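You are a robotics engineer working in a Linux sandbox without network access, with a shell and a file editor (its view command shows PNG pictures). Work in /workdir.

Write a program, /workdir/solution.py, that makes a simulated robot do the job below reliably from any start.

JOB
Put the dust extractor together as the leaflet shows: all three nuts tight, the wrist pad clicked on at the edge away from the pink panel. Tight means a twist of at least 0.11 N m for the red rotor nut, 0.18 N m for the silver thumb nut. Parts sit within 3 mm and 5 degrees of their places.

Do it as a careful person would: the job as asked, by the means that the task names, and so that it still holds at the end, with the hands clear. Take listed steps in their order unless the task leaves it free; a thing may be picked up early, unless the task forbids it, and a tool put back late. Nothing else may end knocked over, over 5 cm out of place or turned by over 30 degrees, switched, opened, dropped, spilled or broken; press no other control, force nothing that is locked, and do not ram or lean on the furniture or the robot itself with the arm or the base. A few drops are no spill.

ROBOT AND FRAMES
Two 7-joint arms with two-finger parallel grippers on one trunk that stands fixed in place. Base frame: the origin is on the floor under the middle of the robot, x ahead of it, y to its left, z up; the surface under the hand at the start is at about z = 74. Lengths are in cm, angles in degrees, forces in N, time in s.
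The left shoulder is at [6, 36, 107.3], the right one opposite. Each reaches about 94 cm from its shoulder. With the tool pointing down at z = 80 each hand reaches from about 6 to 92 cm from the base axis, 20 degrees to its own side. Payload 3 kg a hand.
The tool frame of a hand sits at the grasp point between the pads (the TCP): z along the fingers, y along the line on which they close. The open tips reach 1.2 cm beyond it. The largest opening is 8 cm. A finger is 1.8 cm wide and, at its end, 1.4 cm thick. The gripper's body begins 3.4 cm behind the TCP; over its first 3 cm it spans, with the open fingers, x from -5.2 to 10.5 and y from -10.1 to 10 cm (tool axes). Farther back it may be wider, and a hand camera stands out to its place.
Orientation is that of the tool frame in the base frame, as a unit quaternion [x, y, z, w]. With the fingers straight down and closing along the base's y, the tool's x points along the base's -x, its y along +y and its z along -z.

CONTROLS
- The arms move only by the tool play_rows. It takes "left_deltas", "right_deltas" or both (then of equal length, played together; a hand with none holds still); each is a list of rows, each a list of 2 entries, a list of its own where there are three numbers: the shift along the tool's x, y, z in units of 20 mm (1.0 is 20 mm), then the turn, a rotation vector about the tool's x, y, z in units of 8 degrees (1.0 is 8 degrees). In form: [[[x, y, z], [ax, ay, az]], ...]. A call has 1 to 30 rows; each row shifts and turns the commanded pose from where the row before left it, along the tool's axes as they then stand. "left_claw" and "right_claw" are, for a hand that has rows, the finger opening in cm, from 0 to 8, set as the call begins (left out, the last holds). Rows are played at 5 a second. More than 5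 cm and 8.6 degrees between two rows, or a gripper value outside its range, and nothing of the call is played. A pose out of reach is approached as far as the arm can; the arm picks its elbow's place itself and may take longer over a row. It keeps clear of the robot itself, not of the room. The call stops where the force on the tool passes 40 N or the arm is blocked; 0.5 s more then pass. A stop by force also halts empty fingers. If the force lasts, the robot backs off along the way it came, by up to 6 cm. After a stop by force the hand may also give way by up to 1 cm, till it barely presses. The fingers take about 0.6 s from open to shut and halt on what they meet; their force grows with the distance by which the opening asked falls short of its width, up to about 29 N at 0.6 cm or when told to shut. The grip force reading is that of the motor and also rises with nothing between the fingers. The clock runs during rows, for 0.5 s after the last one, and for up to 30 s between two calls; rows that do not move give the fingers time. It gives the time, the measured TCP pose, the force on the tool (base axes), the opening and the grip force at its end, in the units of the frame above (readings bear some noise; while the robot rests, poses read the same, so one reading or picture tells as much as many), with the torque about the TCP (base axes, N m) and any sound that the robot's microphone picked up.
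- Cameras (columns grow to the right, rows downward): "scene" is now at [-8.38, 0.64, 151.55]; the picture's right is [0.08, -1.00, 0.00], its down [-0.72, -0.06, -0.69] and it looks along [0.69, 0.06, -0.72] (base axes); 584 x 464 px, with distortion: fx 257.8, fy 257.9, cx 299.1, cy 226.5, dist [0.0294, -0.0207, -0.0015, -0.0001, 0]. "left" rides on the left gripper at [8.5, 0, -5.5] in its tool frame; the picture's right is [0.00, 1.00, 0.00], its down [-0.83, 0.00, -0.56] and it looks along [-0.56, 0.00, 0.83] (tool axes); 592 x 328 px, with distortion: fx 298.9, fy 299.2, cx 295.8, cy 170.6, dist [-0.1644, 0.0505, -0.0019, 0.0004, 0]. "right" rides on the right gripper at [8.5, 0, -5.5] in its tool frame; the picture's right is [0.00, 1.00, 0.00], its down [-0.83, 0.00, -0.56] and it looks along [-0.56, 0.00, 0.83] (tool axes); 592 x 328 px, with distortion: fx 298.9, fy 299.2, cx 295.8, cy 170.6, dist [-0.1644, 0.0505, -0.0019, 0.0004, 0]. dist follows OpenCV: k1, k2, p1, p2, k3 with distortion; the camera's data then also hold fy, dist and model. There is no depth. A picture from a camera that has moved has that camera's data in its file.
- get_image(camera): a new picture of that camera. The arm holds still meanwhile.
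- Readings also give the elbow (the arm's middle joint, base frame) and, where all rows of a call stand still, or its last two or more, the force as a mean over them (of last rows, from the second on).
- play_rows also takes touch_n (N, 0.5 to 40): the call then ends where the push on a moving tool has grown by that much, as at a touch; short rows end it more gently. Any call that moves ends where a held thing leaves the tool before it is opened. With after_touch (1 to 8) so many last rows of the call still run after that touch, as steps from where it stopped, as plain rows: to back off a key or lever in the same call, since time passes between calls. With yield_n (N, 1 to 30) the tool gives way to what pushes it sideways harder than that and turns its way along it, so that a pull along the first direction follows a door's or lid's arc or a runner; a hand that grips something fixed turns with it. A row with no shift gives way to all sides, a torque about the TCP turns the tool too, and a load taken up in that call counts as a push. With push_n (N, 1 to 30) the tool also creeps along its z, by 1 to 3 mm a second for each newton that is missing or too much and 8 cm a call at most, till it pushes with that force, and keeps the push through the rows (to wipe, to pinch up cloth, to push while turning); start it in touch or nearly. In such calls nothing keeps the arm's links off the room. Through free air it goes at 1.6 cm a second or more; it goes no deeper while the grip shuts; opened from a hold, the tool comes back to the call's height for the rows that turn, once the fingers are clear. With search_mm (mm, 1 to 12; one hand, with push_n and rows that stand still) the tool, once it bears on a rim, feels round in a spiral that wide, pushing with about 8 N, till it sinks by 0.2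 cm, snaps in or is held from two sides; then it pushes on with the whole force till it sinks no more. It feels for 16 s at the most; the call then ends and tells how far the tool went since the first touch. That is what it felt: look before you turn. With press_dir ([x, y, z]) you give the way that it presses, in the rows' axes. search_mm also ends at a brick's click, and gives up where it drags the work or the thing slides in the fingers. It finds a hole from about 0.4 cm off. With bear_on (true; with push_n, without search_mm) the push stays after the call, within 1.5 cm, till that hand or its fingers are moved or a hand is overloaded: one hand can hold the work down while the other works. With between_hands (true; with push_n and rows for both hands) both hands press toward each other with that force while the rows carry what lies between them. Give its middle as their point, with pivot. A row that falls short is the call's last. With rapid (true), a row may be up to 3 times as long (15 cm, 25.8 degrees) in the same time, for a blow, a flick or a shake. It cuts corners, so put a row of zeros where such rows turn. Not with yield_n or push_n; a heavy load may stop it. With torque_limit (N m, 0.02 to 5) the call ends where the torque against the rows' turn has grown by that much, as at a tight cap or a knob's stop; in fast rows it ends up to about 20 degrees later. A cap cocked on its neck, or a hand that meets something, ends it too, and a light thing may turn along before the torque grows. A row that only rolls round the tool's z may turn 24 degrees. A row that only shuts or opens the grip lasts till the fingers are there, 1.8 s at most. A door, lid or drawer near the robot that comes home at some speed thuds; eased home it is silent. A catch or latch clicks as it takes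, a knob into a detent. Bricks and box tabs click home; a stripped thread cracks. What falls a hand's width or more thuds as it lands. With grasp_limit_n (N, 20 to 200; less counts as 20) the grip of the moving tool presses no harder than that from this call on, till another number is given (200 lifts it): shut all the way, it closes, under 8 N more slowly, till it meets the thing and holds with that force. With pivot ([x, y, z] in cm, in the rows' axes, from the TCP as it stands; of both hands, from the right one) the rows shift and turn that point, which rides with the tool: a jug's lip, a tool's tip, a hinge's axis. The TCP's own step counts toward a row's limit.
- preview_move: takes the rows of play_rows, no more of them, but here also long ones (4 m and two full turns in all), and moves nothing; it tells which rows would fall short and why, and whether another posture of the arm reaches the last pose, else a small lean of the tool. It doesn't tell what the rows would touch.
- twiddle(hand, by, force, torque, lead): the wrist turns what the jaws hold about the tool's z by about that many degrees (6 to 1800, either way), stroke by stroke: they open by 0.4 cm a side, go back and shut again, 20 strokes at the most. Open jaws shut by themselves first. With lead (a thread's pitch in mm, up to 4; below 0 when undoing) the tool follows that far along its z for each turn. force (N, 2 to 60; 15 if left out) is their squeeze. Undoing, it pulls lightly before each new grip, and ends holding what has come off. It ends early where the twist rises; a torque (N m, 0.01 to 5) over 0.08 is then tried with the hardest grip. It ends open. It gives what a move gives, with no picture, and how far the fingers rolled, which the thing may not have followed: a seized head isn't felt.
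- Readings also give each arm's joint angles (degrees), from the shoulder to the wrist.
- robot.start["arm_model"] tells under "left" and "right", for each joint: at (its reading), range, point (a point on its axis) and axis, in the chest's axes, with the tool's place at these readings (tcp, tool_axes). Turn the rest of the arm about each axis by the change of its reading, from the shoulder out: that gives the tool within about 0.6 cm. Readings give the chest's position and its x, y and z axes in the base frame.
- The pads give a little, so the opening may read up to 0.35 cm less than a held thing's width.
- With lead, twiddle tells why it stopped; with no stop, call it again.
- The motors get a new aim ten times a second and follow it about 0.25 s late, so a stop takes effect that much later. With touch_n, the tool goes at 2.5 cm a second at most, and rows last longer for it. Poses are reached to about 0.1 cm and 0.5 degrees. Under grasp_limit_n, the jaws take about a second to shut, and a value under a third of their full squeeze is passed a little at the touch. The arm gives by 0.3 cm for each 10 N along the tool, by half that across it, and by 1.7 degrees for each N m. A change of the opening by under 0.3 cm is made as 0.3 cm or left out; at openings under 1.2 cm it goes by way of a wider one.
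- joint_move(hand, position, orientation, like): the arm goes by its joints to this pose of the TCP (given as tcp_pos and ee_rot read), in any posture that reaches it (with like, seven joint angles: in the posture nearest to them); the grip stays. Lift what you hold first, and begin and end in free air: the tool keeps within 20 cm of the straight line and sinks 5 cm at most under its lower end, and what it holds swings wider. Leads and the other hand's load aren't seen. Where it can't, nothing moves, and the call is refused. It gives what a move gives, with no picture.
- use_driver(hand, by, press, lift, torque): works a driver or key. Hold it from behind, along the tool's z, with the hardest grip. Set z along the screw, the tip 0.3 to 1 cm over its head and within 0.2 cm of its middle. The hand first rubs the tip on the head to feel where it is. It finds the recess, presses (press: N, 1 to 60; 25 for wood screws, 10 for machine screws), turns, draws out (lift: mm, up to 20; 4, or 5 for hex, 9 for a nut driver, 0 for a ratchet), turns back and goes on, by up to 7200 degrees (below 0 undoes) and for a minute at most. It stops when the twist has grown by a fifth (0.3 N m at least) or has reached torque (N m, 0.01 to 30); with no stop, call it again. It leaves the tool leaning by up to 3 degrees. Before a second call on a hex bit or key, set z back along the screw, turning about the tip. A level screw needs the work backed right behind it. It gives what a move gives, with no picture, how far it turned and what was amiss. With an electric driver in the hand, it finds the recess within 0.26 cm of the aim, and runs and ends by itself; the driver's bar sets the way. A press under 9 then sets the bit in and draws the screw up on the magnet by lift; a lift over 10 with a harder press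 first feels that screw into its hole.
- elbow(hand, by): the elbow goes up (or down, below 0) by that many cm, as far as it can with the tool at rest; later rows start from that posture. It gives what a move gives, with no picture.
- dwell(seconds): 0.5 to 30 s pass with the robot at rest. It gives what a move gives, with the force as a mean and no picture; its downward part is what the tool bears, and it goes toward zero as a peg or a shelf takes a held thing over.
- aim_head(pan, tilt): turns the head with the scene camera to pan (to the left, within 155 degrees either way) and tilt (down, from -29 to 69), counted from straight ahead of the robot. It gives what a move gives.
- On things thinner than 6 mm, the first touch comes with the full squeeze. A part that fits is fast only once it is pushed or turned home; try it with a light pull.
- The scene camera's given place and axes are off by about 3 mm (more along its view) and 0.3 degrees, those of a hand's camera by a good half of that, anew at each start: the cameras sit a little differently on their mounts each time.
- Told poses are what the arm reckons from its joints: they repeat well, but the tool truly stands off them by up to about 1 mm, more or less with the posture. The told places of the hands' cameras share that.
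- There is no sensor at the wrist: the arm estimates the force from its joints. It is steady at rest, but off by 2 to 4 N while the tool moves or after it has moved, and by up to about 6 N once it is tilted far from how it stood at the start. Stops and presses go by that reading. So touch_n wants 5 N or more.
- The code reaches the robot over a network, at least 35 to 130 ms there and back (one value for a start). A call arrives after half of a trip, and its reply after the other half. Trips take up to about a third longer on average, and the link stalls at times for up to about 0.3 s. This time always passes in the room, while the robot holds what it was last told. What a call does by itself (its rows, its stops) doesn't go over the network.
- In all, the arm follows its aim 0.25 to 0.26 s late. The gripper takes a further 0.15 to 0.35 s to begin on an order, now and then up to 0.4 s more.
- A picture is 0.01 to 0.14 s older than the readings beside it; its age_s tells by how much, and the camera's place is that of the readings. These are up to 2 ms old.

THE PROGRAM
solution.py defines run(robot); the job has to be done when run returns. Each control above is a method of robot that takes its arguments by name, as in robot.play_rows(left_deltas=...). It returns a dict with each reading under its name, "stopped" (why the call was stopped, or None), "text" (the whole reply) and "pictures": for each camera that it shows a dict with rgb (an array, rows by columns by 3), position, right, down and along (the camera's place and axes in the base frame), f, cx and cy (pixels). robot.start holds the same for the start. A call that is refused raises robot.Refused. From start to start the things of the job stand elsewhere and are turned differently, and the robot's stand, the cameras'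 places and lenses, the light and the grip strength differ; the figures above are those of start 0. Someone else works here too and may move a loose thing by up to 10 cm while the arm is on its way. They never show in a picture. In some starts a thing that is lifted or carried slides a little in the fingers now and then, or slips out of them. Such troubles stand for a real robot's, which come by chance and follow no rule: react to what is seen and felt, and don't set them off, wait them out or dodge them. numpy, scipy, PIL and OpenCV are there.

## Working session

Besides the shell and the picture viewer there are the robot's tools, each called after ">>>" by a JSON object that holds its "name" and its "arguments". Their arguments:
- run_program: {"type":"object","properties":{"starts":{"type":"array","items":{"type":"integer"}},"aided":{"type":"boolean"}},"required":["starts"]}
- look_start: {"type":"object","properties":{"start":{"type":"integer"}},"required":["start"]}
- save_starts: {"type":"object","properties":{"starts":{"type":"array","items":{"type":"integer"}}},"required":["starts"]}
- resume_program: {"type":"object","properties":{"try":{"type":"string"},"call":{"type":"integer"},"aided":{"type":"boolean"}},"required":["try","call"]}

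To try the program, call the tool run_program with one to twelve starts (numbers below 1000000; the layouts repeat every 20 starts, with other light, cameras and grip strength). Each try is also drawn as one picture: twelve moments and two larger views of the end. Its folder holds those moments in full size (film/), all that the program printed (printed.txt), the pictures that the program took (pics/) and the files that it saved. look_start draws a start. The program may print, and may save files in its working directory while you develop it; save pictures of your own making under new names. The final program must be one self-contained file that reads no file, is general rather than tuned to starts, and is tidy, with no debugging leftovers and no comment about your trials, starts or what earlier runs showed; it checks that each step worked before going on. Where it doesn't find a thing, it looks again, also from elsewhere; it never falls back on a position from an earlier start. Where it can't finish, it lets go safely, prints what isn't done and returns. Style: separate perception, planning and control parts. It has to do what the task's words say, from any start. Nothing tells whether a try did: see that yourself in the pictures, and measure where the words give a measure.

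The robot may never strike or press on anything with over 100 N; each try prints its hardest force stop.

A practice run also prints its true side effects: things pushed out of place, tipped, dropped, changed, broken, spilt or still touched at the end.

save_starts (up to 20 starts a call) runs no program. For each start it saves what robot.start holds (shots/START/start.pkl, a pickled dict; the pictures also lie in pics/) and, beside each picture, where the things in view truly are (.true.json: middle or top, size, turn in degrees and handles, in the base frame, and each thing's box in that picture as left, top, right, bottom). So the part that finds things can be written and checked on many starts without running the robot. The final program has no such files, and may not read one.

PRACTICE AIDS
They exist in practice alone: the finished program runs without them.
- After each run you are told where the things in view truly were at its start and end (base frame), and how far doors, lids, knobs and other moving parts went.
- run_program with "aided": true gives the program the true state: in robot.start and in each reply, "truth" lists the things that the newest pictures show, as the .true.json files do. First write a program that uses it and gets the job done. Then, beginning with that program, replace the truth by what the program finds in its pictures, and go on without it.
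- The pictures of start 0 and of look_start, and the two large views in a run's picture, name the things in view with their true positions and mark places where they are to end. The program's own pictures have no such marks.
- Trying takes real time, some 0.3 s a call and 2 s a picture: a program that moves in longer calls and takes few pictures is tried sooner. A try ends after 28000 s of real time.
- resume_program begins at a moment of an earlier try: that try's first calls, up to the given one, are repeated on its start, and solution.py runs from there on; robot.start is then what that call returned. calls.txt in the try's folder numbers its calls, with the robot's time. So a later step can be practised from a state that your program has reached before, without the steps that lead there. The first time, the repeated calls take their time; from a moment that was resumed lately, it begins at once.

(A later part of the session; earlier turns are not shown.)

>>> {"name": "run_program", "arguments": {"starts": [420,421,422,423,424,425,426], "aided": true}}

```text
start 420: the program ran to its end; ended at 930 s after 387 calls; force stops 0; side effects: none; picture: runs/046_start420/film.png
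truly, at the start (base frame, cm): extractor housing middle [73.3, 4.3, 78.6], turned -1.0 degrees; extractor rotor middle [52.2, 28.0, 75.7], turned 28.0 degrees; filter frame middle [73.2, 34.7, 76.2], turned -92.0 degrees; filter cartridge middle [55.7, -10.0, 76.0], turned -179.0 degrees; filter cartridge middle [56.6, -20.6, 76.0], turned -90.0 degrees; extractor grille middle [76.7, -19.7, 75.6], turned -113.0 degrees; red rotor nut middle [49.6, 40.6, 75.3], turned 105.0 degrees; silver thumb nut middle [57.9, 42.7, 75.4], turned -92.0 degrees; silver thumb nut middle [63.1, 45.8, 75.4], turned 10.0 degrees; wrist pad middle [56.6, -28.8, 75.9], turned 0.0 degrees; rotor board middle [65.2, 34.9, 74.4], turned -92.0 degrees; filter board middle [65.6, -20.0, 74.4], turned -90.0 degrees; door lever middle [23.8, 72.2, 102.1], turned to -0.0 degrees (shut 0.0, open 40.0)
truly, at the end (base frame, cm): extractor housing middle [73.4, 2.8, 78.6], turned -1.0 degrees; extractor rotor middle [73.4, 2.8, 76.3], turned -38.0 degrees; filter frame middle [73.2, 34.7, 76.2], turned -92.0 degrees; filter cartridge middle [55.7, -10.0, 76.0], turned -179.0 degrees; filter cartridge middle [56.6, -20.6, 76.0], turned -90.0 degrees; extractor grille middle [76.7, -19.7, 75.6], turned -113.0 degrees; red rotor nut middle [78.2, 3.9, 76.2], turned 150.0 degrees; silver thumb nut middle [57.9, 42.7, 75.4], turned -92.0 degrees; silver thumb nut middle [63.1, 45.8, 75.4], turned 10.0 degrees; wrist pad middle [56.6, -28.8, 75.9], turned 0.0 degrees; rotor board middle [65.2, 34.9, 74.4], turned -92.0 degrees; filter board middle [65.6, -20.0, 74.4], turned -90.0 degrees; black powder jar middle [74.6, -44.0, 76.1], turned -90.0 degrees; purple powder jar middle [74.6, -50.5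, 76.1], turned -90.0 degrees; yellow powder jar middle [81.1, -44.0, 76.1], turned -90.0 degrees; beige powder jar middle [81.1, -50.5, 76.1], turned -90.0 degrees
truly, parts that move: door lever turns from 0 (shut) to 40 (open) degrees: -0 at the start, -0 to -0 on the way, -0 at the end
rotor: it slipped out of the fingers
rotor: the fingers did not get it
rotor: it slipped out of the fingers
rotor: it slipped out of the fingers
red nut: it slipped out of the fingers
red nut: the hand needs more room for it
red nut: it slipped out of the fingers
red nut: the left hand falls short of its aim
red nut: the fingers came down on something
red nut: the fingers came down on something
red nut: the fingers came down on something
red nut: the left hand falls short of its aim
red nut: the left hand falls short of its aim
red nut: the fingers came down on something
Not done: red nut

start 421: the program ran to its end; ended at 328 s after 185 calls; force stops 0; side effects: none; picture: runs/046_start421/film.png
truly, at the start (base frame, cm): extractor housing middle [64.1, 0.0, 78.6], turned -9.0 degrees; extractor rotor middle [56.1, 16.6, 75.7], turned 91.0 degrees; filter frame middle [73.9, 24.2, 76.2], turned -87.0 degrees; filter cartridge middle [55.8, -21.1, 76.0], turned -87.0 degrees; filter cartridge middle [56.3, -29.9, 76.0], turned -87.0 degrees; extractor grille middle [73.6, -23.5, 75.6], turned -90.0 degrees; red rotor nut middle [50.1, 32.8, 75.3], turned -54.0 degrees; silver thumb nut middle [58.1, 30.9, 75.4], turned -87.0 degrees; silver thumb nut middle [63.6, 31.2, 75.4], turned -87.0 degrees; wrist pad middle [60.6, -39.5, 75.9], turned -105.0 degrees; filter board middle [65.2, -28.8, 74.4], turned -87.0 degrees; rotor board middle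 [65.9, 23.8, 74.4], turned -87.0 degrees; door lever middle [23.8, 62.2, 102.1], turned to -0.0 degrees (shut 0.0, open 40.0)
truly, at the end (base frame, cm): extractor housing middle [64.1, 0.0, 78.6], turned -9.0 degrees; extractor rotor middle [56.1, 16.6, 75.7], turned 91.0 degrees; filter frame middle [64.0, 0.1, 80.0], turned 171.0 degrees; filter cartridge middle [55.8, -21.1, 76.0], turned -87.0 degrees; filter cartridge middle [67.2, -0.4, 80.1], turned -9.0 degrees; extractor grille middle [73.6, -23.5, 75.6], turned -90.0 degrees; red rotor nut middle [50.1, 32.8, 75.3], turned -54.0 degrees; silver thumb nut middle [58.1, 30.9, 75.4], turned -87.0 degrees; silver thumb nut middle [63.6, 31.2, 75.4], turned -87.0 degrees; wrist pad middle [60.6, -39.5, 75.9], turned -105.0 degrees; filter board middle [65.2, -28.8, 74.4], turned -87.0 degrees; rotor board middle [65.9, 23.8, 74.4], turned -87.0 degrees; black powder jar middle [74.6, -54.0, 76.1], turned -90.0 degrees; door lever middle [23.8, 62.2, 102.1], turned to -0.0 degrees (shut 0.0, open 40.0); purple powder jar middle [74.6, -60.5, 76.1], turned -90.0 degrees; yellow powder jar middle [81.1, -54.0, 76.1], turned -90.0 degrees
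truly, parts that move: door lever turns from 0 (shut) to 40 (open) degrees: -0 at the start, -0 to -0 on the way, -0 at the end
frame: it slipped out of the fingers
cartridge: it slipped out of the fingers
cartridge: it slipped out of the fingers
cartridge: it slipped out of the fingers
The extractor is assembled.

start 422: the program ran to its end; ended at 797 s after 396 calls; force stops 0; side effects: de grille on the floor; picture: runs/046_start422/film.png
truly, at the start (base frame, cm): extractor housing middle [71.2, -8.0, 78.6], turned -90.0 degrees; extractor rotor middle [56.9, 15.7, 75.7], turned -11.0 degrees; filter frame middle [78.0, 16.8, 76.2], turned 2.0 degrees; filter cartridge middle [61.5, -24.7, 76.0], turned -92.0 degrees; filter cartridge middle [61.2, -33.5, 76.0], turned -92.0 degrees; extractor grille middle [80.3, -37.1, 75.6], turned -11.0 degrees; red rotor nut middle [57.6, 27.5, 75.3], turned -90.0 degrees; silver thumb nut middle [63.1, 27.5, 75.4], turned -90.0 degrees; silver thumb nut middle [68.7, 29.0, 75.4], turned 40.0 degrees; wrist pad middle [60.9, -41.7, 75.9], turned -2.0 degrees; rotor board middle [70.6, 20.0, 74.4], turned -90.0 degrees; filter board middle [70.2, -33.2, 74.4], turned -92.0 degrees; door lever middle [28.8, 57.2, 102.1], turned to -0.0 degrees (shut 0.0, open 40.0)
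truly, at the end (base frame, cm): extractor housing middle [66.4, -4.1, 78.6], turned -88.0 degrees; extractor rotor middle [56.9, 15.7, 75.7], turned -11.0 degrees; filter frame middle [66.5, -4.1, 80.0], turned 92.0 degrees; filter cartridge middle [61.5, -24.7, 76.0], turned -92.0 degrees; filter cartridge middle [61.2, -33.5, 76.0], turned -92.0 degrees; extractor grille middle [41.7, -17.4, 0.8], turned -104.0 degrees; red rotor nut middle [57.6, 27.5, 75.3], turned -90.0 degrees; silver thumb nut middle [63.1, 27.5, 75.4], turned -90.0 degrees; silver thumb nut middle [68.7, 29.0, 75.4], turned 40.0 degrees; wrist pad middle [60.9, -41.7, 75.9], turned -2.0 degrees; door lever middle [28.8, 57.2, 102.1], turned to -0.0 degrees (shut 0.0, open 40.0); filter board middle [70.2, -33.2, 74.4], turned -92.0 degrees; rotor board middle [70.6, 20.0, 74.4], turned -90.0 degrees; black powder jar middle [79.6, -59.0, 76.1], turned -90.0 degrees
truly, parts that move: door lever turns from 0 (shut) to 40 (open) degrees: -0 at the start, -0 to -0 on the way, -0 at the end
frame: it has moved
grille: it slipped out of the fingers
grille: it slipped out of the fingers
grille: it is not where it was
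grille: it is not where it was
grille: it is not where it was
grille: it is not where it was
grille: the left hand falls short of its aim
grille: it lies so that the hand cannot take it
grille: it lies so that the hand cannot take it
grille: it lies so that the hand cannot take it
Not done: grille, silver nut

start 423: the program ran to its end; ended at 839 s after 335 calls; force stops 0; side effects: none; picture: runs/046_start423/film.png
truly, at the start (base frame, cm): extractor housing middle [62.9, -1.5, 78.6], turned 5.0 degrees; extractor rotor middle [46.6, 21.5, 75.7], turned -90.0 degrees; filter frame middle [63.6, 25.0, 76.2], turned -90.0 degrees; filter cartridge middle [46.5, -22.0, 76.0], turned -88.0 degrees; filter cartridge middle [46.7, -30.8, 76.0], turned -88.0 degrees; extractor grille middle [69.4, -32.2, 75.6], turned -93.0 degrees; red rotor nut middle [40.5, 32.2, 75.3], turned 123.0 degrees; silver thumb nut middle [48.1, 32.5, 75.4], turned -90.0 degrees; silver thumb nut middle [52.8, 36.6, 75.1], turned -32.0 degrees; wrist pad middle [46.9, -39.0, 75.9], turned 2.0 degrees; rotor board middle [55.6, 25.0, 74.4], turned -90.0 degrees; filter board middle [55.7, -29.9, 74.4], turned -88.0 degrees; dust extractor leaflet middle [86.4, 12.2, 87.3], turned -91.0 degrees; door lever middle [13.9, 62.2, 102.1], turned to -0.0 degrees (shut 0.0, open 40.0); purple towel middle [90.1, -33.6, 76.1], its own corners [[97.0, -31.6, 74.3], [92.4, -23.3, 74.3], [81.8, -23.9, 76.6], [80.4, -48.6, 75.3]], 32% lying open
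truly, at the end (base frame, cm): extractor housing middle [63.0, -1.6, 78.6], turned 5.0 degrees; extractor rotor middle [63.0, -1.6, 76.3], turned -106.0 degrees; filter frame middle [63.6, 25.0, 76.2], turned -90.0 degrees; filter cartridge middle [46.5, -22.0, 76.0], turned -88.0 degrees; filter cartridge middle [46.7, -30.8, 76.0], turned -88.0 degrees; extractor grille middle [69.4, -32.2, 75.6], turned -93.0 degrees; red rotor nut middle [62.7, 2.7, 75.8], turned 40.0 degrees; silver thumb nut middle [48.1, 32.5, 75.4], turned -90.0 degrees; silver thumb nut middle [52.8, 36.6, 75.1], turned -32.0 degrees; wrist pad middle [46.9, -39.0, 75.9], turned 2.0 degrees; filter board middle [55.7, -29.9, 74.4], turned -88.0 degrees; rotor board middle [55.6, 25.0, 74.4], turned -90.0 degrees; black powder jar middle [64.6, -54.0, 76.1], turned -90.0 degrees; yellow powder jar middle [71.1, -54.0, 76.1], turned -90.0 degrees; purple powder jar middle [64.6, -60.5, 76.1], turned -90.0 degrees; green lacquer bottle middle [77.6, -54.0, 77.4], turned -90.0 degrees
truly, parts that move: door lever turns from 0 (shut) to 40 (open) degrees: -0 at the start, -0 to -0 on the way, -0 at the end
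red nut: it slipped out of the fingers
red nut: it is not where it was
red nut: the fingers came down on something
red nut: it is not where it was
red nut: it is not where it was
red nut: it is not where it was
red nut: it is not where it was
red nut: the fingers came down on something
red nut: it is not where it was
red nut: it is not where it was
Not done: red nut

start 424: the program ran to its end; ended at 538 s after 307 calls; force stops 0; side effects: none; picture: runs/046_start424/film.png
truly, at the start (base frame, cm): extractor housing middle [68.0, -9.6, 78.6], turned -136.0 degrees; extractor rotor middle [51.1, 10.1, 75.7], turned 177.0 degrees; filter frame middle [73.6, 20.0, 76.2], turned -90.0 degrees; filter cartridge middle [56.6, -26.8, 76.0], turned -90.0 degrees; filter cartridge middle [56.6, -35.6, 76.0], turned -90.0 degrees; extractor grille middle [77.0, -38.2, 75.6], turned 1.0 degrees; red rotor nut middle [50.4, 21.5, 75.3], turned -112.0 degrees; silver thumb nut middle [58.1, 27.5, 75.4], turned -90.0 degrees; silver thumb nut middle [63.6, 27.5, 75.4], turned -90.0 degrees; wrist pad middle [56.6, -43.8, 75.9], turned 0.0 degrees; rotor board middle [65.6, 20.0, 74.4], turned -90.0 degrees; filter board middle [65.6, -35.0, 74.4], turned -90.0 degrees
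truly, at the end (base frame, cm): extractor housing middle [67.8, -9.6, 78.6], turned -137.0 degrees; extractor rotor middle [51.1, 10.1, 75.7], turned 177.0 degrees; filter frame middle [67.7, -9.6, 80.0], turned -137.0 degrees; filter cartridge middle [70.0, -7.3, 80.1], turned -137.0 degrees; filter cartridge middle [65.3, -11.8, 80.1], turned -136.0 degrees; extractor grille middle [77.0, -38.2, 75.6], turned 1.0 degrees; red rotor nut middle [50.4, 21.5, 75.3], turned -112.0 degrees; silver thumb nut middle [58.1, 27.5, 75.4], turned -90.0 degrees; silver thumb nut middle [63.6, 27.5, 75.4], turned -90.0 degrees; wrist pad middle [56.6, -43.8, 75.9], turned 0.0 degrees; filter board middle [65.6, -35.0, 74.4], turned -90.0 degrees; rotor board middle [65.6, 20.0, 74.4], turned -90.0 degrees; door lever middle [23.9, 57.2, 102.1], turned to -0.0 degrees (shut 0.0, open 40.0); black powder jar middle [74.6, -59.0, 76.1], turned -90.0 degrees; yellow powder jar middle [81.1, -59.0, 76.1], turned -90.0 degrees; purple powder jar middle [74.6, -65.5, 76.1], turned -90.0 degrees
truly, parts that move: door lever turns from 0 (shut) to 40 (open) degrees: -0 at the start, -0 to -0 on the way, -0 at the end
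frame: the left hand was stopped: stopped in row 4 (left hand): the held thing left the tool; the commanded pose is now the measured one
cartridge: it slipped out of the fingers
cartridge: it slipped out of the fingers
cartridge: the hand needs more room for it
cartridge: it slipped out of the fingers
cartridge: the hand needs more room for it
cartridge: it had toppled and is laid right first
cartridge: it slipped out of the fingers
cartridge: the right hand was stopped: stopped in row 4 (right hand): the held thing left the tool; the commanded pose is now the measured one
The extractor is assembled.

start 425: the program ran to its end; ended at 747 s after 389 calls; force stops 0; side effects: none; picture: runs/046_start425/film.png
truly, at the start (base frame, cm): extractor housing middle [74.4, 2.5, 78.6], turned -93.0 degrees; extractor rotor middle [56.8, 21.0, 75.7], turned -150.0 degrees; filter frame middle [73.4, 29.6, 76.2], turned -91.0 degrees; filter cartridge middle [56.0, -15.4, 76.0], turned -100.0 degrees; filter cartridge middle [56.6, -25.6, 76.0], turned -90.0 degrees; extractor grille middle [73.6, -25.0, 75.6], turned -90.0 degrees; red rotor nut middle [49.3, 37.5, 75.3], turned -143.0 degrees; silver thumb nut middle [58.0, 37.2, 75.4], turned -91.0 degrees; silver thumb nut middle [62.3, 40.3, 75.4], turned -126.0 degrees; wrist pad middle [56.6, -33.8, 75.9], turned 0.0 degrees; rotor board middle [65.4, 29.7, 74.4], turned -91.0 degrees; door lever middle [23.9, 67.2, 102.1], turned to -0.0 degrees (shut 0.0, open 40.0)
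truly, at the end (base frame, cm): extractor housing middle [69.0, -0.5, 78.6], turned -90.0 degrees; extractor rotor middle [56.8, 21.0, 75.7], turned -150.0 degrees; filter frame middle [69.0, -0.5, 80.0], turned -90.0 degrees; filter cartridge middle [56.0, -15.4, 76.0], turned -100.0 degrees; filter cartridge middle [56.6, -25.6, 76.0], turned -90.0 degrees; extractor grille middle [68.9, -0.5, 82.2], turned -90.0 degrees; red rotor nut middle [49.3, 37.5, 75.3], turned -143.0 degrees; silver thumb nut middle [69.0, -8.1, 82.9], turned -171.0 degrees; silver thumb nut middle [69.0, 7.1, 82.9], turned -152.0 degrees; wrist pad middle [74.1, -0.5, 82.9], turned 90.0 degrees; rotor board middle [65.4, 29.7, 74.4], turned -91.0 degrees; filter board middle [65.6, -25.0, 74.4], turned -90.0 degrees; black powder jar middle [74.6, -49.0, 76.1], turned -90.0 degrees; purple powder jar middle [74.6, -55.5, 76.1], turned -90.0 degrees; yellow powder jar middle [81.1, -49.0, 76.1], turned -90.0 degrees; door lever middle [23.9, 67.2, 102.1], turned to -0.0 degrees (shut 0.0, open 40.0)
truly, parts that move: door lever turns from 0 (shut) to 40 (open) degrees: -0 at the start, -0 to -0 on the way, -0 at the end
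silver nut: it slipped out of the fingers
silver nut: it slipped out of the fingers
silver nut: it slipped out of the fingers
wrist pad: it slipped out of the fingers
wrist pad: it slipped out of the fingers
wrist pad: it slipped out of the fingers
wrist pad: the hand needs more room for it
wrist pad: it had toppled and is laid right first
The extractor is assembled.

start 426: the program ran to its end; ended at 509 s after 264 calls; force stops 0; side effects: none; picture: runs/046_start426/film.png
truly, at the start (base frame, cm): extractor housing middle [70.3, -8.9, 78.6], turned 92.0 degrees; extractor rotor middle [50.3, 13.5, 75.7], turned -136.0 degrees; filter frame middle [73.6, 20.0, 76.2], turned -90.0 degrees; filter cartridge middle [58.4, -27.4, 76.0], turned -88.0 degrees; filter cartridge middle [56.6, -35.6, 76.0], turned -90.0 degrees; extractor grille middle [73.6, -35.0, 75.6], turned -90.0 degrees; red rotor nut middle [49.3, 26.0, 75.3], turned 63.0 degrees; silver thumb nut middle [58.1, 27.5, 75.4], turned -90.0 degrees; silver thumb nut middle [63.6, 27.5, 75.4], turned -90.0 degrees; wrist pad middle [56.6, -43.8, 75.9], turned 0.0 degrees; filter board middle [65.6, -35.0, 74.4], turned -90.0 degrees; rotor board middle [65.6, 20.0, 74.4], turned -90.0 degrees
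truly, at the end (base frame, cm): extractor housing middle [74.9, -7.1, 78.6], turned 89.0 degrees; extractor rotor middle [50.3, 13.5, 75.7], turned -136.0 degrees; filter frame middle [74.9, -7.1, 80.0], turned -91.0 degrees; filter cartridge middle [58.5, -29.6, 76.0], turned -98.0 degrees; filter cartridge middle [56.5, -36.2, 76.0], turned -97.0 degrees; extractor grille middle [75.0, -7.1, 82.2], turned 89.0 degrees; red rotor nut middle [49.3, 26.0, 75.3], turned 63.0 degrees; silver thumb nut middle [58.1, 27.5, 75.4], turned -90.0 degrees; silver thumb nut middle [63.6, 27.5, 75.4], turned -90.0 degrees; wrist pad middle [69.8, -7.0, 82.9], turned -91.0 degrees; filter board middle [65.6, -35.0, 74.4], turned -90.0 degrees; rotor board middle [65.6, 20.0, 74.4], turned -90.0 degrees; door lever middle [23.8, 57.2, 102.1], turned to -0.0 degrees (shut 0.0, open 40.0); black powder jar middle [74.6, -59.0, 76.1], turned -90.0 degrees; yellow powder jar middle [81.1, -59.0, 76.1], turned -90.0 degrees; purple powder jar middle [74.6, -65.5, 76.1], turned -90.0 degrees
truly, parts that move: door lever turns from 0 (shut) to 40 (open) degrees: -0 at the start, -0 to -0 on the way, -0 at the end
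wrist pad: it slipped out of the fingers
wrist pad: the hand needs more room for it
wrist pad: it had toppled and is laid right first
wrist pad: it slipped out of the fingers
wrist pad: it slipped out of the fingers
The extractor is assembled.
```

```bash
cd /workdir && ./R 046 && wc -l src/*.py && ls runs | tail -12
```

```text
== runs/046_start420
111.8 DROP rotor dist 12.0
135.4 located (61.91 17.41 74.00 y38.8 t0.0) T[61.9 17.3 74.0 y-13 t0]
149.5 ## rotor: the fingers did not get it
190.0 DROP rotor dist 16.0
213.8 located (57.54 14.04 73.99 y-116.4 t0.0) T[57.6 13.9 74.0 y-14 t0]
236.2 DROP rotor dist 9.5
261.1 located (58.23 10.49 74.00 y171.0 t0.0) T[58.2 10.4 74.0 y-35 t0]
319.1 DROP red nut dist 8.6
343.6 located (67.25 13.67 74.00 y-0.3 t0.0) T[67.3 13.6 74.0 y75 t0]
343.6 slide_plan [ 0. -2. 0.] 
343.6 ## red nut: the hand needs more room for it
345.8 slide_plan [ 0. -2. 0.] 
404.1 DROP red nut dist 0.2
429.5 located (77.98 4.17 75.71 y131.6 t19.4) T[78.2 3.9 75.2 y150 t19]
463.1 ## red nut: the left hand falls short of its aim
550.7 ## red nut: the fingers came down on something
640.9 ## red nut: the fingers came down on something
730.2 ## red nut: the fingers came down on something
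787.2 ## red nut: the left hand falls short of its aim
837.9 ## red nut: the left hand falls short of its aim
922.2 ## red nut: the fingers came down on something
930.4 ## Not done: red nut
== runs/046_start421
111.9 DROP frame dist 0.3
140.0 located (56.39 -29.97 74.83 y93.4 t0.0) T[56.3 -29.9 74.8 y-87 t0]
159.1 DROP cartridge dist 4.4
185.2 located (62.04 -11.11 77.84 y172.0 t39.5) T[61.9 -11.8 73.9 y-8 t39]
215.2 DROP cartridge dist 5.5
240.5 located (63.61 -11.07 77.88 y-8.2 t40.5) T[63.4 -11.8 73.9 y-8 t40]
264.9 DROP cartridge dist 9.2
290.1 located (61.69 -11.11 77.79 y-8.4 t39.1) T[61.5 -11.8 73.9 y-8 t39]
328.0 ## The extractor is assembled.
== runs/046_start422
61.4 slide_plan [-5. 4. 0.] 
127.1 ## frame: it has moved
215.5 DROP grille dist 5.9
243.3 located (69.49 -11.82 82.50 y-86.5 t14.8) T[69.8 -11.8 80.6 y-86 t15]
265.1 DROP grille dist 17.6
307.3 ## grille: it is not where it was
409.1 ## grille: it is not where it was
507.6 ## grille: it is not where it was
591.9 ## grille: it is not where it was
692.9 located (83.66 -1.48 83.40 y53.2 t42.6) T[41.7 -17.4 0.0 y-104 t180]
700.4 ## grille: the left hand falls short of its aim
730.8 ## grille: it lies so that the hand cannot take it
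760.9 ## grille: it lies so that the hand cannot take it
791.4 ## grille: it lies so that the hand cannot take it
796.6 ## Not done: grille, silver nut
== runs/046_start423
164.4 DROP red nut dist 0.3
195.8 ## red nut: it is not where it was
284.8 located (62.41 2.49 75.48 y-163.2 t38.5) T[62.6 2.7 74.4 y44 t41]
339.9 ## red nut: the fingers came down on something
356.2 ## red nut: it is not where it was
426.6 ## red nut: it is not where it was
515.9 ## red nut: it is not where it was
592.0 ## red nut: it is not where it was
733.7 ## red nut: the fingers came down on something
762.9 ## red nut: it is not where it was
832.0 ## red nut: it is not where it was
839.2 ## Not done: red nut
== runs/046_start424
106.0 ## frame: the left hand was stopped: stopped in row 4 (left hand): the held thing left the tool
189.3 DROP cartridge dist 0.1
214.7 located (56.53 -26.78 74.77 y89.9 t0.0) T[56.6 -26.8 74.8 y-90 t0]
232.8 DROP cartridge dist 16.6
243.5 located (59.50 -22.58 74.69 y-140.4 t6.6) T[59.5 -22.4 74.0 y-141 t7]
243.5 slide_plan [5. 4. 0.] 
243.5 ## cartridge: the hand needs more room for it
243.5 slide_plan [5. 4. 0.] 
294.4 DROP cartridge dist 11.5
319.8 located (59.80 -17.61 77.03 y92.7 t164.2) T[60.0 -17.7 74.0 y87 t180]
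319.8 slide_plan [ 2. -3. 0.] 
319.8 ## cartridge: the hand needs more room for it
322.9 slide_plan [ 2. -3. 0.] 
404.8 ## cartridge: it had toppled and is laid right first
404.8 laying [64. 11. 77.4] lean 0 part (64.02 11.00 74.80 y89.8 t0.0) crowd 0 strain 23 
414.9 slide_plan [-7. -1. 0.] 
449.8 located (64.12 11.05 74.81 y89.8 t0.0) T[64.1 11.1 74.8 y-90 t0]
468.6 DROP cartridge dist 2.5
499.9 located (67.01 -0.91 81.34 y-142.6 t0.0) T[67.0 -0.9 81.4 y-143 t0]
515.3 ## cartridge: the right hand was stopped: stopped in row 4 (right hand): the held thing left the tool
538.0 ## The extractor is assembled.
== runs/046_start425
59.8 slide_plan [-6. -2. 0.] 1.3s
216.6 DROP silver nut dist 1.1
249.7 located (67.27 -3.27 81.71 y-31.1 t0.0) T[67.3 -3.3 81.7 y-125 t0]
281.9 DROP silver nut dist 9.9
310.5 located (65.87 -18.90 74.81 y-34.3 t0.0) T[65.9 -18.9 74.8 y-160 t0]
340.0 DROP silver nut dist 0.2
365.7 located (62.28 40.29 74.80 y-0.1 t0.0) T[62.3 40.3 74.8 y-126 t0]
422.9 DROP wrist pad dist 1.5
452.4 located (72.03 -2.89 82.28 y-86.5 t0.0) T[72.1 -2.9 81.7 y94 t16]
477.6 DROP wrist pad dist 11.6
506.6 located (62.03 -6.56 81.85 y84.6 t0.0) T[62.1 -6.6 81.7 y85 t0]
531.4 DROP wrist pad dist 14.6
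563.9 located (56.60 -9.11 75.61 y148.3 t89.2) T[57.2 -8.1 74.0 y149 t90]
563.9 slide_plan [ 4. -3. 0.] 
563.9 ## wrist pad: the hand needs more room for it
569.5 slide_plan [ 4. -3. 0.] 
661.7 ## wrist pad: it had toppled and is laid right first
661.7 laying [63.8 26.5 80.7] lean 60 part (62.11 29.30 77.55 y-58.7 t30.0) crowd 0 strain 49 
674.9 slide_plan [-3. 1. 0.] 
708.8 located (61.80 29.66 74.81 y122.2 t0.0) T[61.8 29.7 74.8 y122 t0]
746.7 ## The extractor is assembled.
== runs/046_start426
56.7 slide_plan [-2. 0. 0.] 
216.6 DROP wrist pad dist 8.9
246.6 located (56.86 -16.04 76.22 y-49.1 t179.6) T[56.8 -16.1 74.0 y108 t180]
246.6 slide_plan [7. 2. 0.] 
246.6 ## wrist pad: the hand needs more room for it
251.8 slide_plan [7. 2. 0.] 
346.0 ## wrist pad: it had toppled and is laid right first
346.0 laying [61.9 13. 76.3] lean 0 part (64.55 12.98 74.80 y-0.3 t0.0) crowd 0 strain 22 
363.9 located (64.55 13.05 74.81 y-0.3 t0.0) T[64.4 13.0 74.8 y0 t0]
385.5 DROP wrist pad dist 0.1
418.6 located (69.79 -6.65 82.46 y89.6 t0.0) T[69.8 -6.8 82.4 y-91 t0]
444.8 DROP wrist pad dist 16.7
471.2 located (53.15 -16.29 74.02 y-90.8 t0.0) T[53.1 -16.4 74.0 y-91 t0]
508.7 ## The extractor is assembled.
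   83 src/a_geometry.py
  246 src/b_models.py
  173 src/c_view.py
  249 src/d_search.py
  134 src/e_scene.py
  439 src/f_plan.py
  601 src/g_control.py
 1925 total
045_start415
045_start416
045_start417
045_start418
045_start419
046_start420
046_start421
046_start422
046_start423
046_start424
046_start425
046_start426
```

```bash
cd /workdir && cat x2.py && cat mk && ls runs/046_start422 && wc -l runs/046_start422/log.txt
```

```text
# dev harness: drop chosen parts on purpose to practise the recovery
def run(robot):
    global ATTEMPTS, LEAFLET
    seed=int(abs(robot.start['left_tcp_pos'][0]*100+robot.start['right_tcp_pos'][2]*1000))+SEED
    rng=np.random.default_rng(seed)
    import os
    start=int(re.findall(r'start(\d+)',os.getcwd())[-1]) if re.findall(r'start(\d+)',os.getcwd()) else seed
    _log('cwd',os.getcwd(),start)
    plan=PLANS[start%len(PLANS)]
    keep={0,1} if set(plan)<={0,1} else set(range(2,max(plan)+1))-({3,4} if min(plan)>4 else set())-({6,7} if min(plan)>7 else set())
    steps=list(LEAFLET); drops={steps[i]:NDROPS for i in plan}
    LEAFLET[:]=[s for i,s in enumerate(steps) if i in keep]; ATTEMPTS=NDROPS+7
    Assembler.screw_down=lambda self,step:None
    survey=Assembler.survey
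    def full_survey(self):
        kept=list(LEAFLET); LEAFLET[:]=steps
        try: survey(self)
        finally: LEAFLET[:]=kept
    Assembler.survey=full_survey
    aim=Assembler.aim
    def dropping(self,step):
        if drops.get(step,0)>0:
            drops[step]-=1; hand=self.hand
            goal=seating(self.scene,hand.arm,step,self.in_hand); back=hand.pose.p-goal.p; back[2]=0
            if np.linalg.norm(back)<12: back=rotation([0,0,rng.uniform(-40,40)])@(hand.arm.rest_pose().p-goal.p)*[1,1,0]
            dist=rng.uniform(0,0.3) if rng.random()<0.2 else rng.uniform(0,11+step.kind.radius)
            self.carry(goal.shifted(unit(back)*(dist+2.5)))
            hand.play([STILL]+hand.rows_to(hand.aim.shifted(-unit(back)*2.5),2.6)+[STILL]*2,step.kind.opening) if dist>0.3 else (self.carry(goal),hand.grip(step.kind.opening))
            hand.grip(0); _log('DROP',step.kind.name,'dist %.1f'%dist)
            self.check_grip()
        return aim(self,step)
    Assembler.aim=dropping
    try: Assembler(robot).run()
    except Exception: _log(_tb.format_exc()); raise
    finally: _pk.dump(_SHOTS,open('shots.pkl','wb'))
SEED=5; NDROPS=3
PLANS=[(0,1),(2,3),(5,6),(1,),(3,4),(6,8),(8,)]
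#!/bin/bash
cd /workdir; cat src/[a-g]_*.py > solution.py; [ "$1" = final ] || cat devtail.py >> solution.py; [ -f "$1" ] && cat $1 >> solution.py; python3 -m pyflakes solution.py 2>/dev/null; python3 -c "import solution"
calls.txt
film
film.png
log.txt
pics
printed.txt
shots.pkl
solution.py
625 runs/046_start422/log.txt
```

```bash
cd /workdir && W=220 ./L2 046_start422 "DROP grille dist 17.6" 12 30
```

```text
243.3 best_grasp (69.49 -11.82 82.50 y-86.5 t14.8) T[69.8 -11.8 80.6 y-86 t15] heading 3 lean 15 open 3.4 drawback 0 crowd 0 strain 17 
248.9 c129 r 12 {'claw': 3.4} p [70.87, -11.85, 98.24] h3.7 F [0.5, 0.3, -0.5] w 3.4 0.1 j7 18.4 ey -29.29 
250.3 c130 r 4 p [70.83, -11.82, 89.59] h3.6 F [0.6, 2.0, 1.1] w 3.4 0.0 j7 18.2 ey -29.0 
250.3 best_grasp (69.49 -11.82 82.51 y-86.5 t14.8) T[69.8 -11.8 80.6 y-86 t15] heading 3 lean 15 open 3.4 drawback 0 crowd 0 strain 17 
251.5 c132 r 2 {'claw': 3.4} p [70.83, -11.82, 89.61] h3.6 F [0.7, 2.1, 1.2] w 3.4 0.1 j7 18.2 ey -28.99 
256.1 c133 r 20 {'touch_n': 6.0} p [69.48, -11.91, 84.25] h3.6 F [-0.1, 0.2, 0.3] w 3.4 0.0 j7 18.4 ey -28.91 
257.3 c134 r 1 {'claw': 0} p [69.49, -11.91, 84.27] h3.6 F [-0.1, 0.1, 0.3] w 1.69 37.4 j7 18.4 ey -28.91 
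258.7 c135 r 4 p [69.75, -11.85, 85.68] h3.6 F [-0.6, 0.0, -3.6] w 1.69 37.0 j7 18.4 ey -28.91 
259.9 c136 r 3 p [69.8, -11.87, 88.41] h3.6 F [0.5, 0.3, -3.3] w 1.69 37.2 j7 18.3 ey -29.13 
262.3 c137 r 9 p [52.94, -19.66, 86.44] h1.5 F [0.5, 0.7, -2.7] w 1.69 36.8 j7 21.7 ey -32.7 
263.9 c138 r 4 {'claw': 3.4} p [54.58, -17.73, 86.51] h1.5 F [0.3, -0.3, -1.7] w 3.4 0.0 j7 23.8 ey -32.2 ['heard: thud, thud']
265.1 c139 r 1 {'claw': 0} p [54.58, -17.74, 86.51] h1.9 F [0.2, -0.1, -1.6] w 0.0 28.5 j7 23.3 ey -32.2 
265.1 DROP grille dist 17.6
265.1 ## grille: it slipped out of the fingers
265.1 > let_go call 139
266.3 c140 r 1 {'claw': 1.5} p [54.58, -17.74, 86.51] h1.9 F [0.2, 0.0, -1.6] w 1.5 0.0 j7 23.3 ey -32.2 
267.9 c141 r 4 p [54.56, -17.69, 91.99] h1.9 F [1.1, 1.1, -2.1] w 1.5 0.1 j7 21.0 ey -32.61 
267.9 > make_room grille call 141
269.9 c142 r 3 p [54.56, -17.73, 94.05] h1.9 F [0.8, 1.1, -0.9] w 1.5 0.0 j7 20.3 ey -32.8 
271.9 c143 r 7 {'claw': 7.0} p [53.31, -15.61, 94.06] h-46.7 F [1.7, 1.6, -1.3] w 6.95 0.0 j7 71.4 ey -32.21 
274.4 c145 r 9 {'claw': 7.0} p [52.53, -18.68, 94.12] h20.6 F [0.7, 0.0, -1.9] w 6.95 0.0 j7 0.5 ey -33.0 
277.0 c147 r 9 {'claw': 7.0} p [55.09, -20.49, 94.08] h87.6 F [0.3, 1.8, -0.9] w 6.95 0.1 j7 -68.4 ey -33.4 
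277.0 find grille 0.35(60.73 -25.95 74.93 y88.6 t2.7) 0.33(67.16 -6.55 78.82 y1.5 t32.6) 4.0s
282.6 c149 r 4 {'claw': 7.0} p [61.23, -28.68, 90.76] h97.5 F [1.7, 0.6, -0.4] w 6.95 0.0 j7 -86.8 ey -35.4 
285.2 c151 r 9 {'claw': 7.0} p [58.44, -27.56, 90.76] h34.1 F [-0.1, 0.5, -0.8] w 6.95 0.0 j7 -23.7 ey -34.21 
287.3 c153 r 7 {'claw': 7.0} p [58.07, -25.25, 90.75] h-13.7 F [1.0, 0.2, -1.3] w 6.95 0.1 j7 25.6 ey -33.21 
289.9 c155 r 9 {'claw': 7.0} p [60.22, -23.21, 90.75] h-76.8 F [-0.3, 0.0, -0.9] w 6.95 0.1 j7 88.2 ey -31.61 
289.9 find grille 0.37(60.79 -27.80 74.78 y87.8 t1.1) 3.4s
294.6 c157 r 3 p [60.22, -23.26, 94.53] h-76.8 F [0.7, -0.6, -1.3] w 6.95 0.1 j7 88.6 ey -32.31 
300.1 c158 r 24 {'claw': 7.0} p [68.04, -8.99, 94.46] h113.4 F [0.6, -0.1, -1.8] w 6.95 0.0 j7 -81.8 ey -30.9 
302.6 c160 r 9 {'claw': 7.0} p [64.96, -8.68, 94.54] h49.5 F [0.5, 0.2, -1.5] w 6.95 0.0 j7 -20.7 ey -29.39 
304.8 c162 r 7 {'claw': 7.0} p [63.95, -6.6, 94.46] h1.7 F [1.0, -0.1, -0.1] w 6.95 0.0 j7 27.1 ey -27.38 
307.3 c164 r 9 {'claw': 7.0} p [65.52, -4.1, 94.53] h-61.8 F [0.3, 0.7, -2.6] w 6.95 0.1 j7 88.3 ey -24.6 
307.3 find grille 0.35(67.36 -9.71 83.53 y-179.2 t59.6) 2.4s
307.3 ## grille: it is not where it was
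307.3 > let_go call 165
307.3 > survey call 165
312.6 c166 r 10 p [51.96, -35.98, 100.04] h0.1 F [0.4, 0.5, -1.7] w 6.95 0.1 j7 2.2 ey -37.1 
314.0 c167 l 4 {'claw': 8.0} p [51.57, 37.94, 95.48] h0.1 F [-0.5, -1.4, -0.3] w 7.96 0.1 j7 -7.0 ey 33.0 
315.7 c169 l 5 {'claw': 8.0} p [66.1, 35.98, 95.87] h0.2 F [-0.1, 0.2, -2.0] w 7.96 0.1 j7 -12.1 ey 28.43 
318.0 c171 l 4 p [66.14, 35.95, 95.81] h0.1 F [0.3, 1.0, 0.0] w 7.96 0.0 j7 -12.5 ey 29.0 
319.2 c172 l 0 elbow p [66.14, 35.97, 95.89] h0.1 F [-0.2, 0.1, -0.3] w 7.96 0.1 j7 -7.9 ey 31.6 
320.8 c173 l 0 joint_move p [66.19, 35.99, 95.86] h0.1 F [0.1, 0.3, -1.0] w 7.96 0.0 j7 -0.4 ey 35.78 
```

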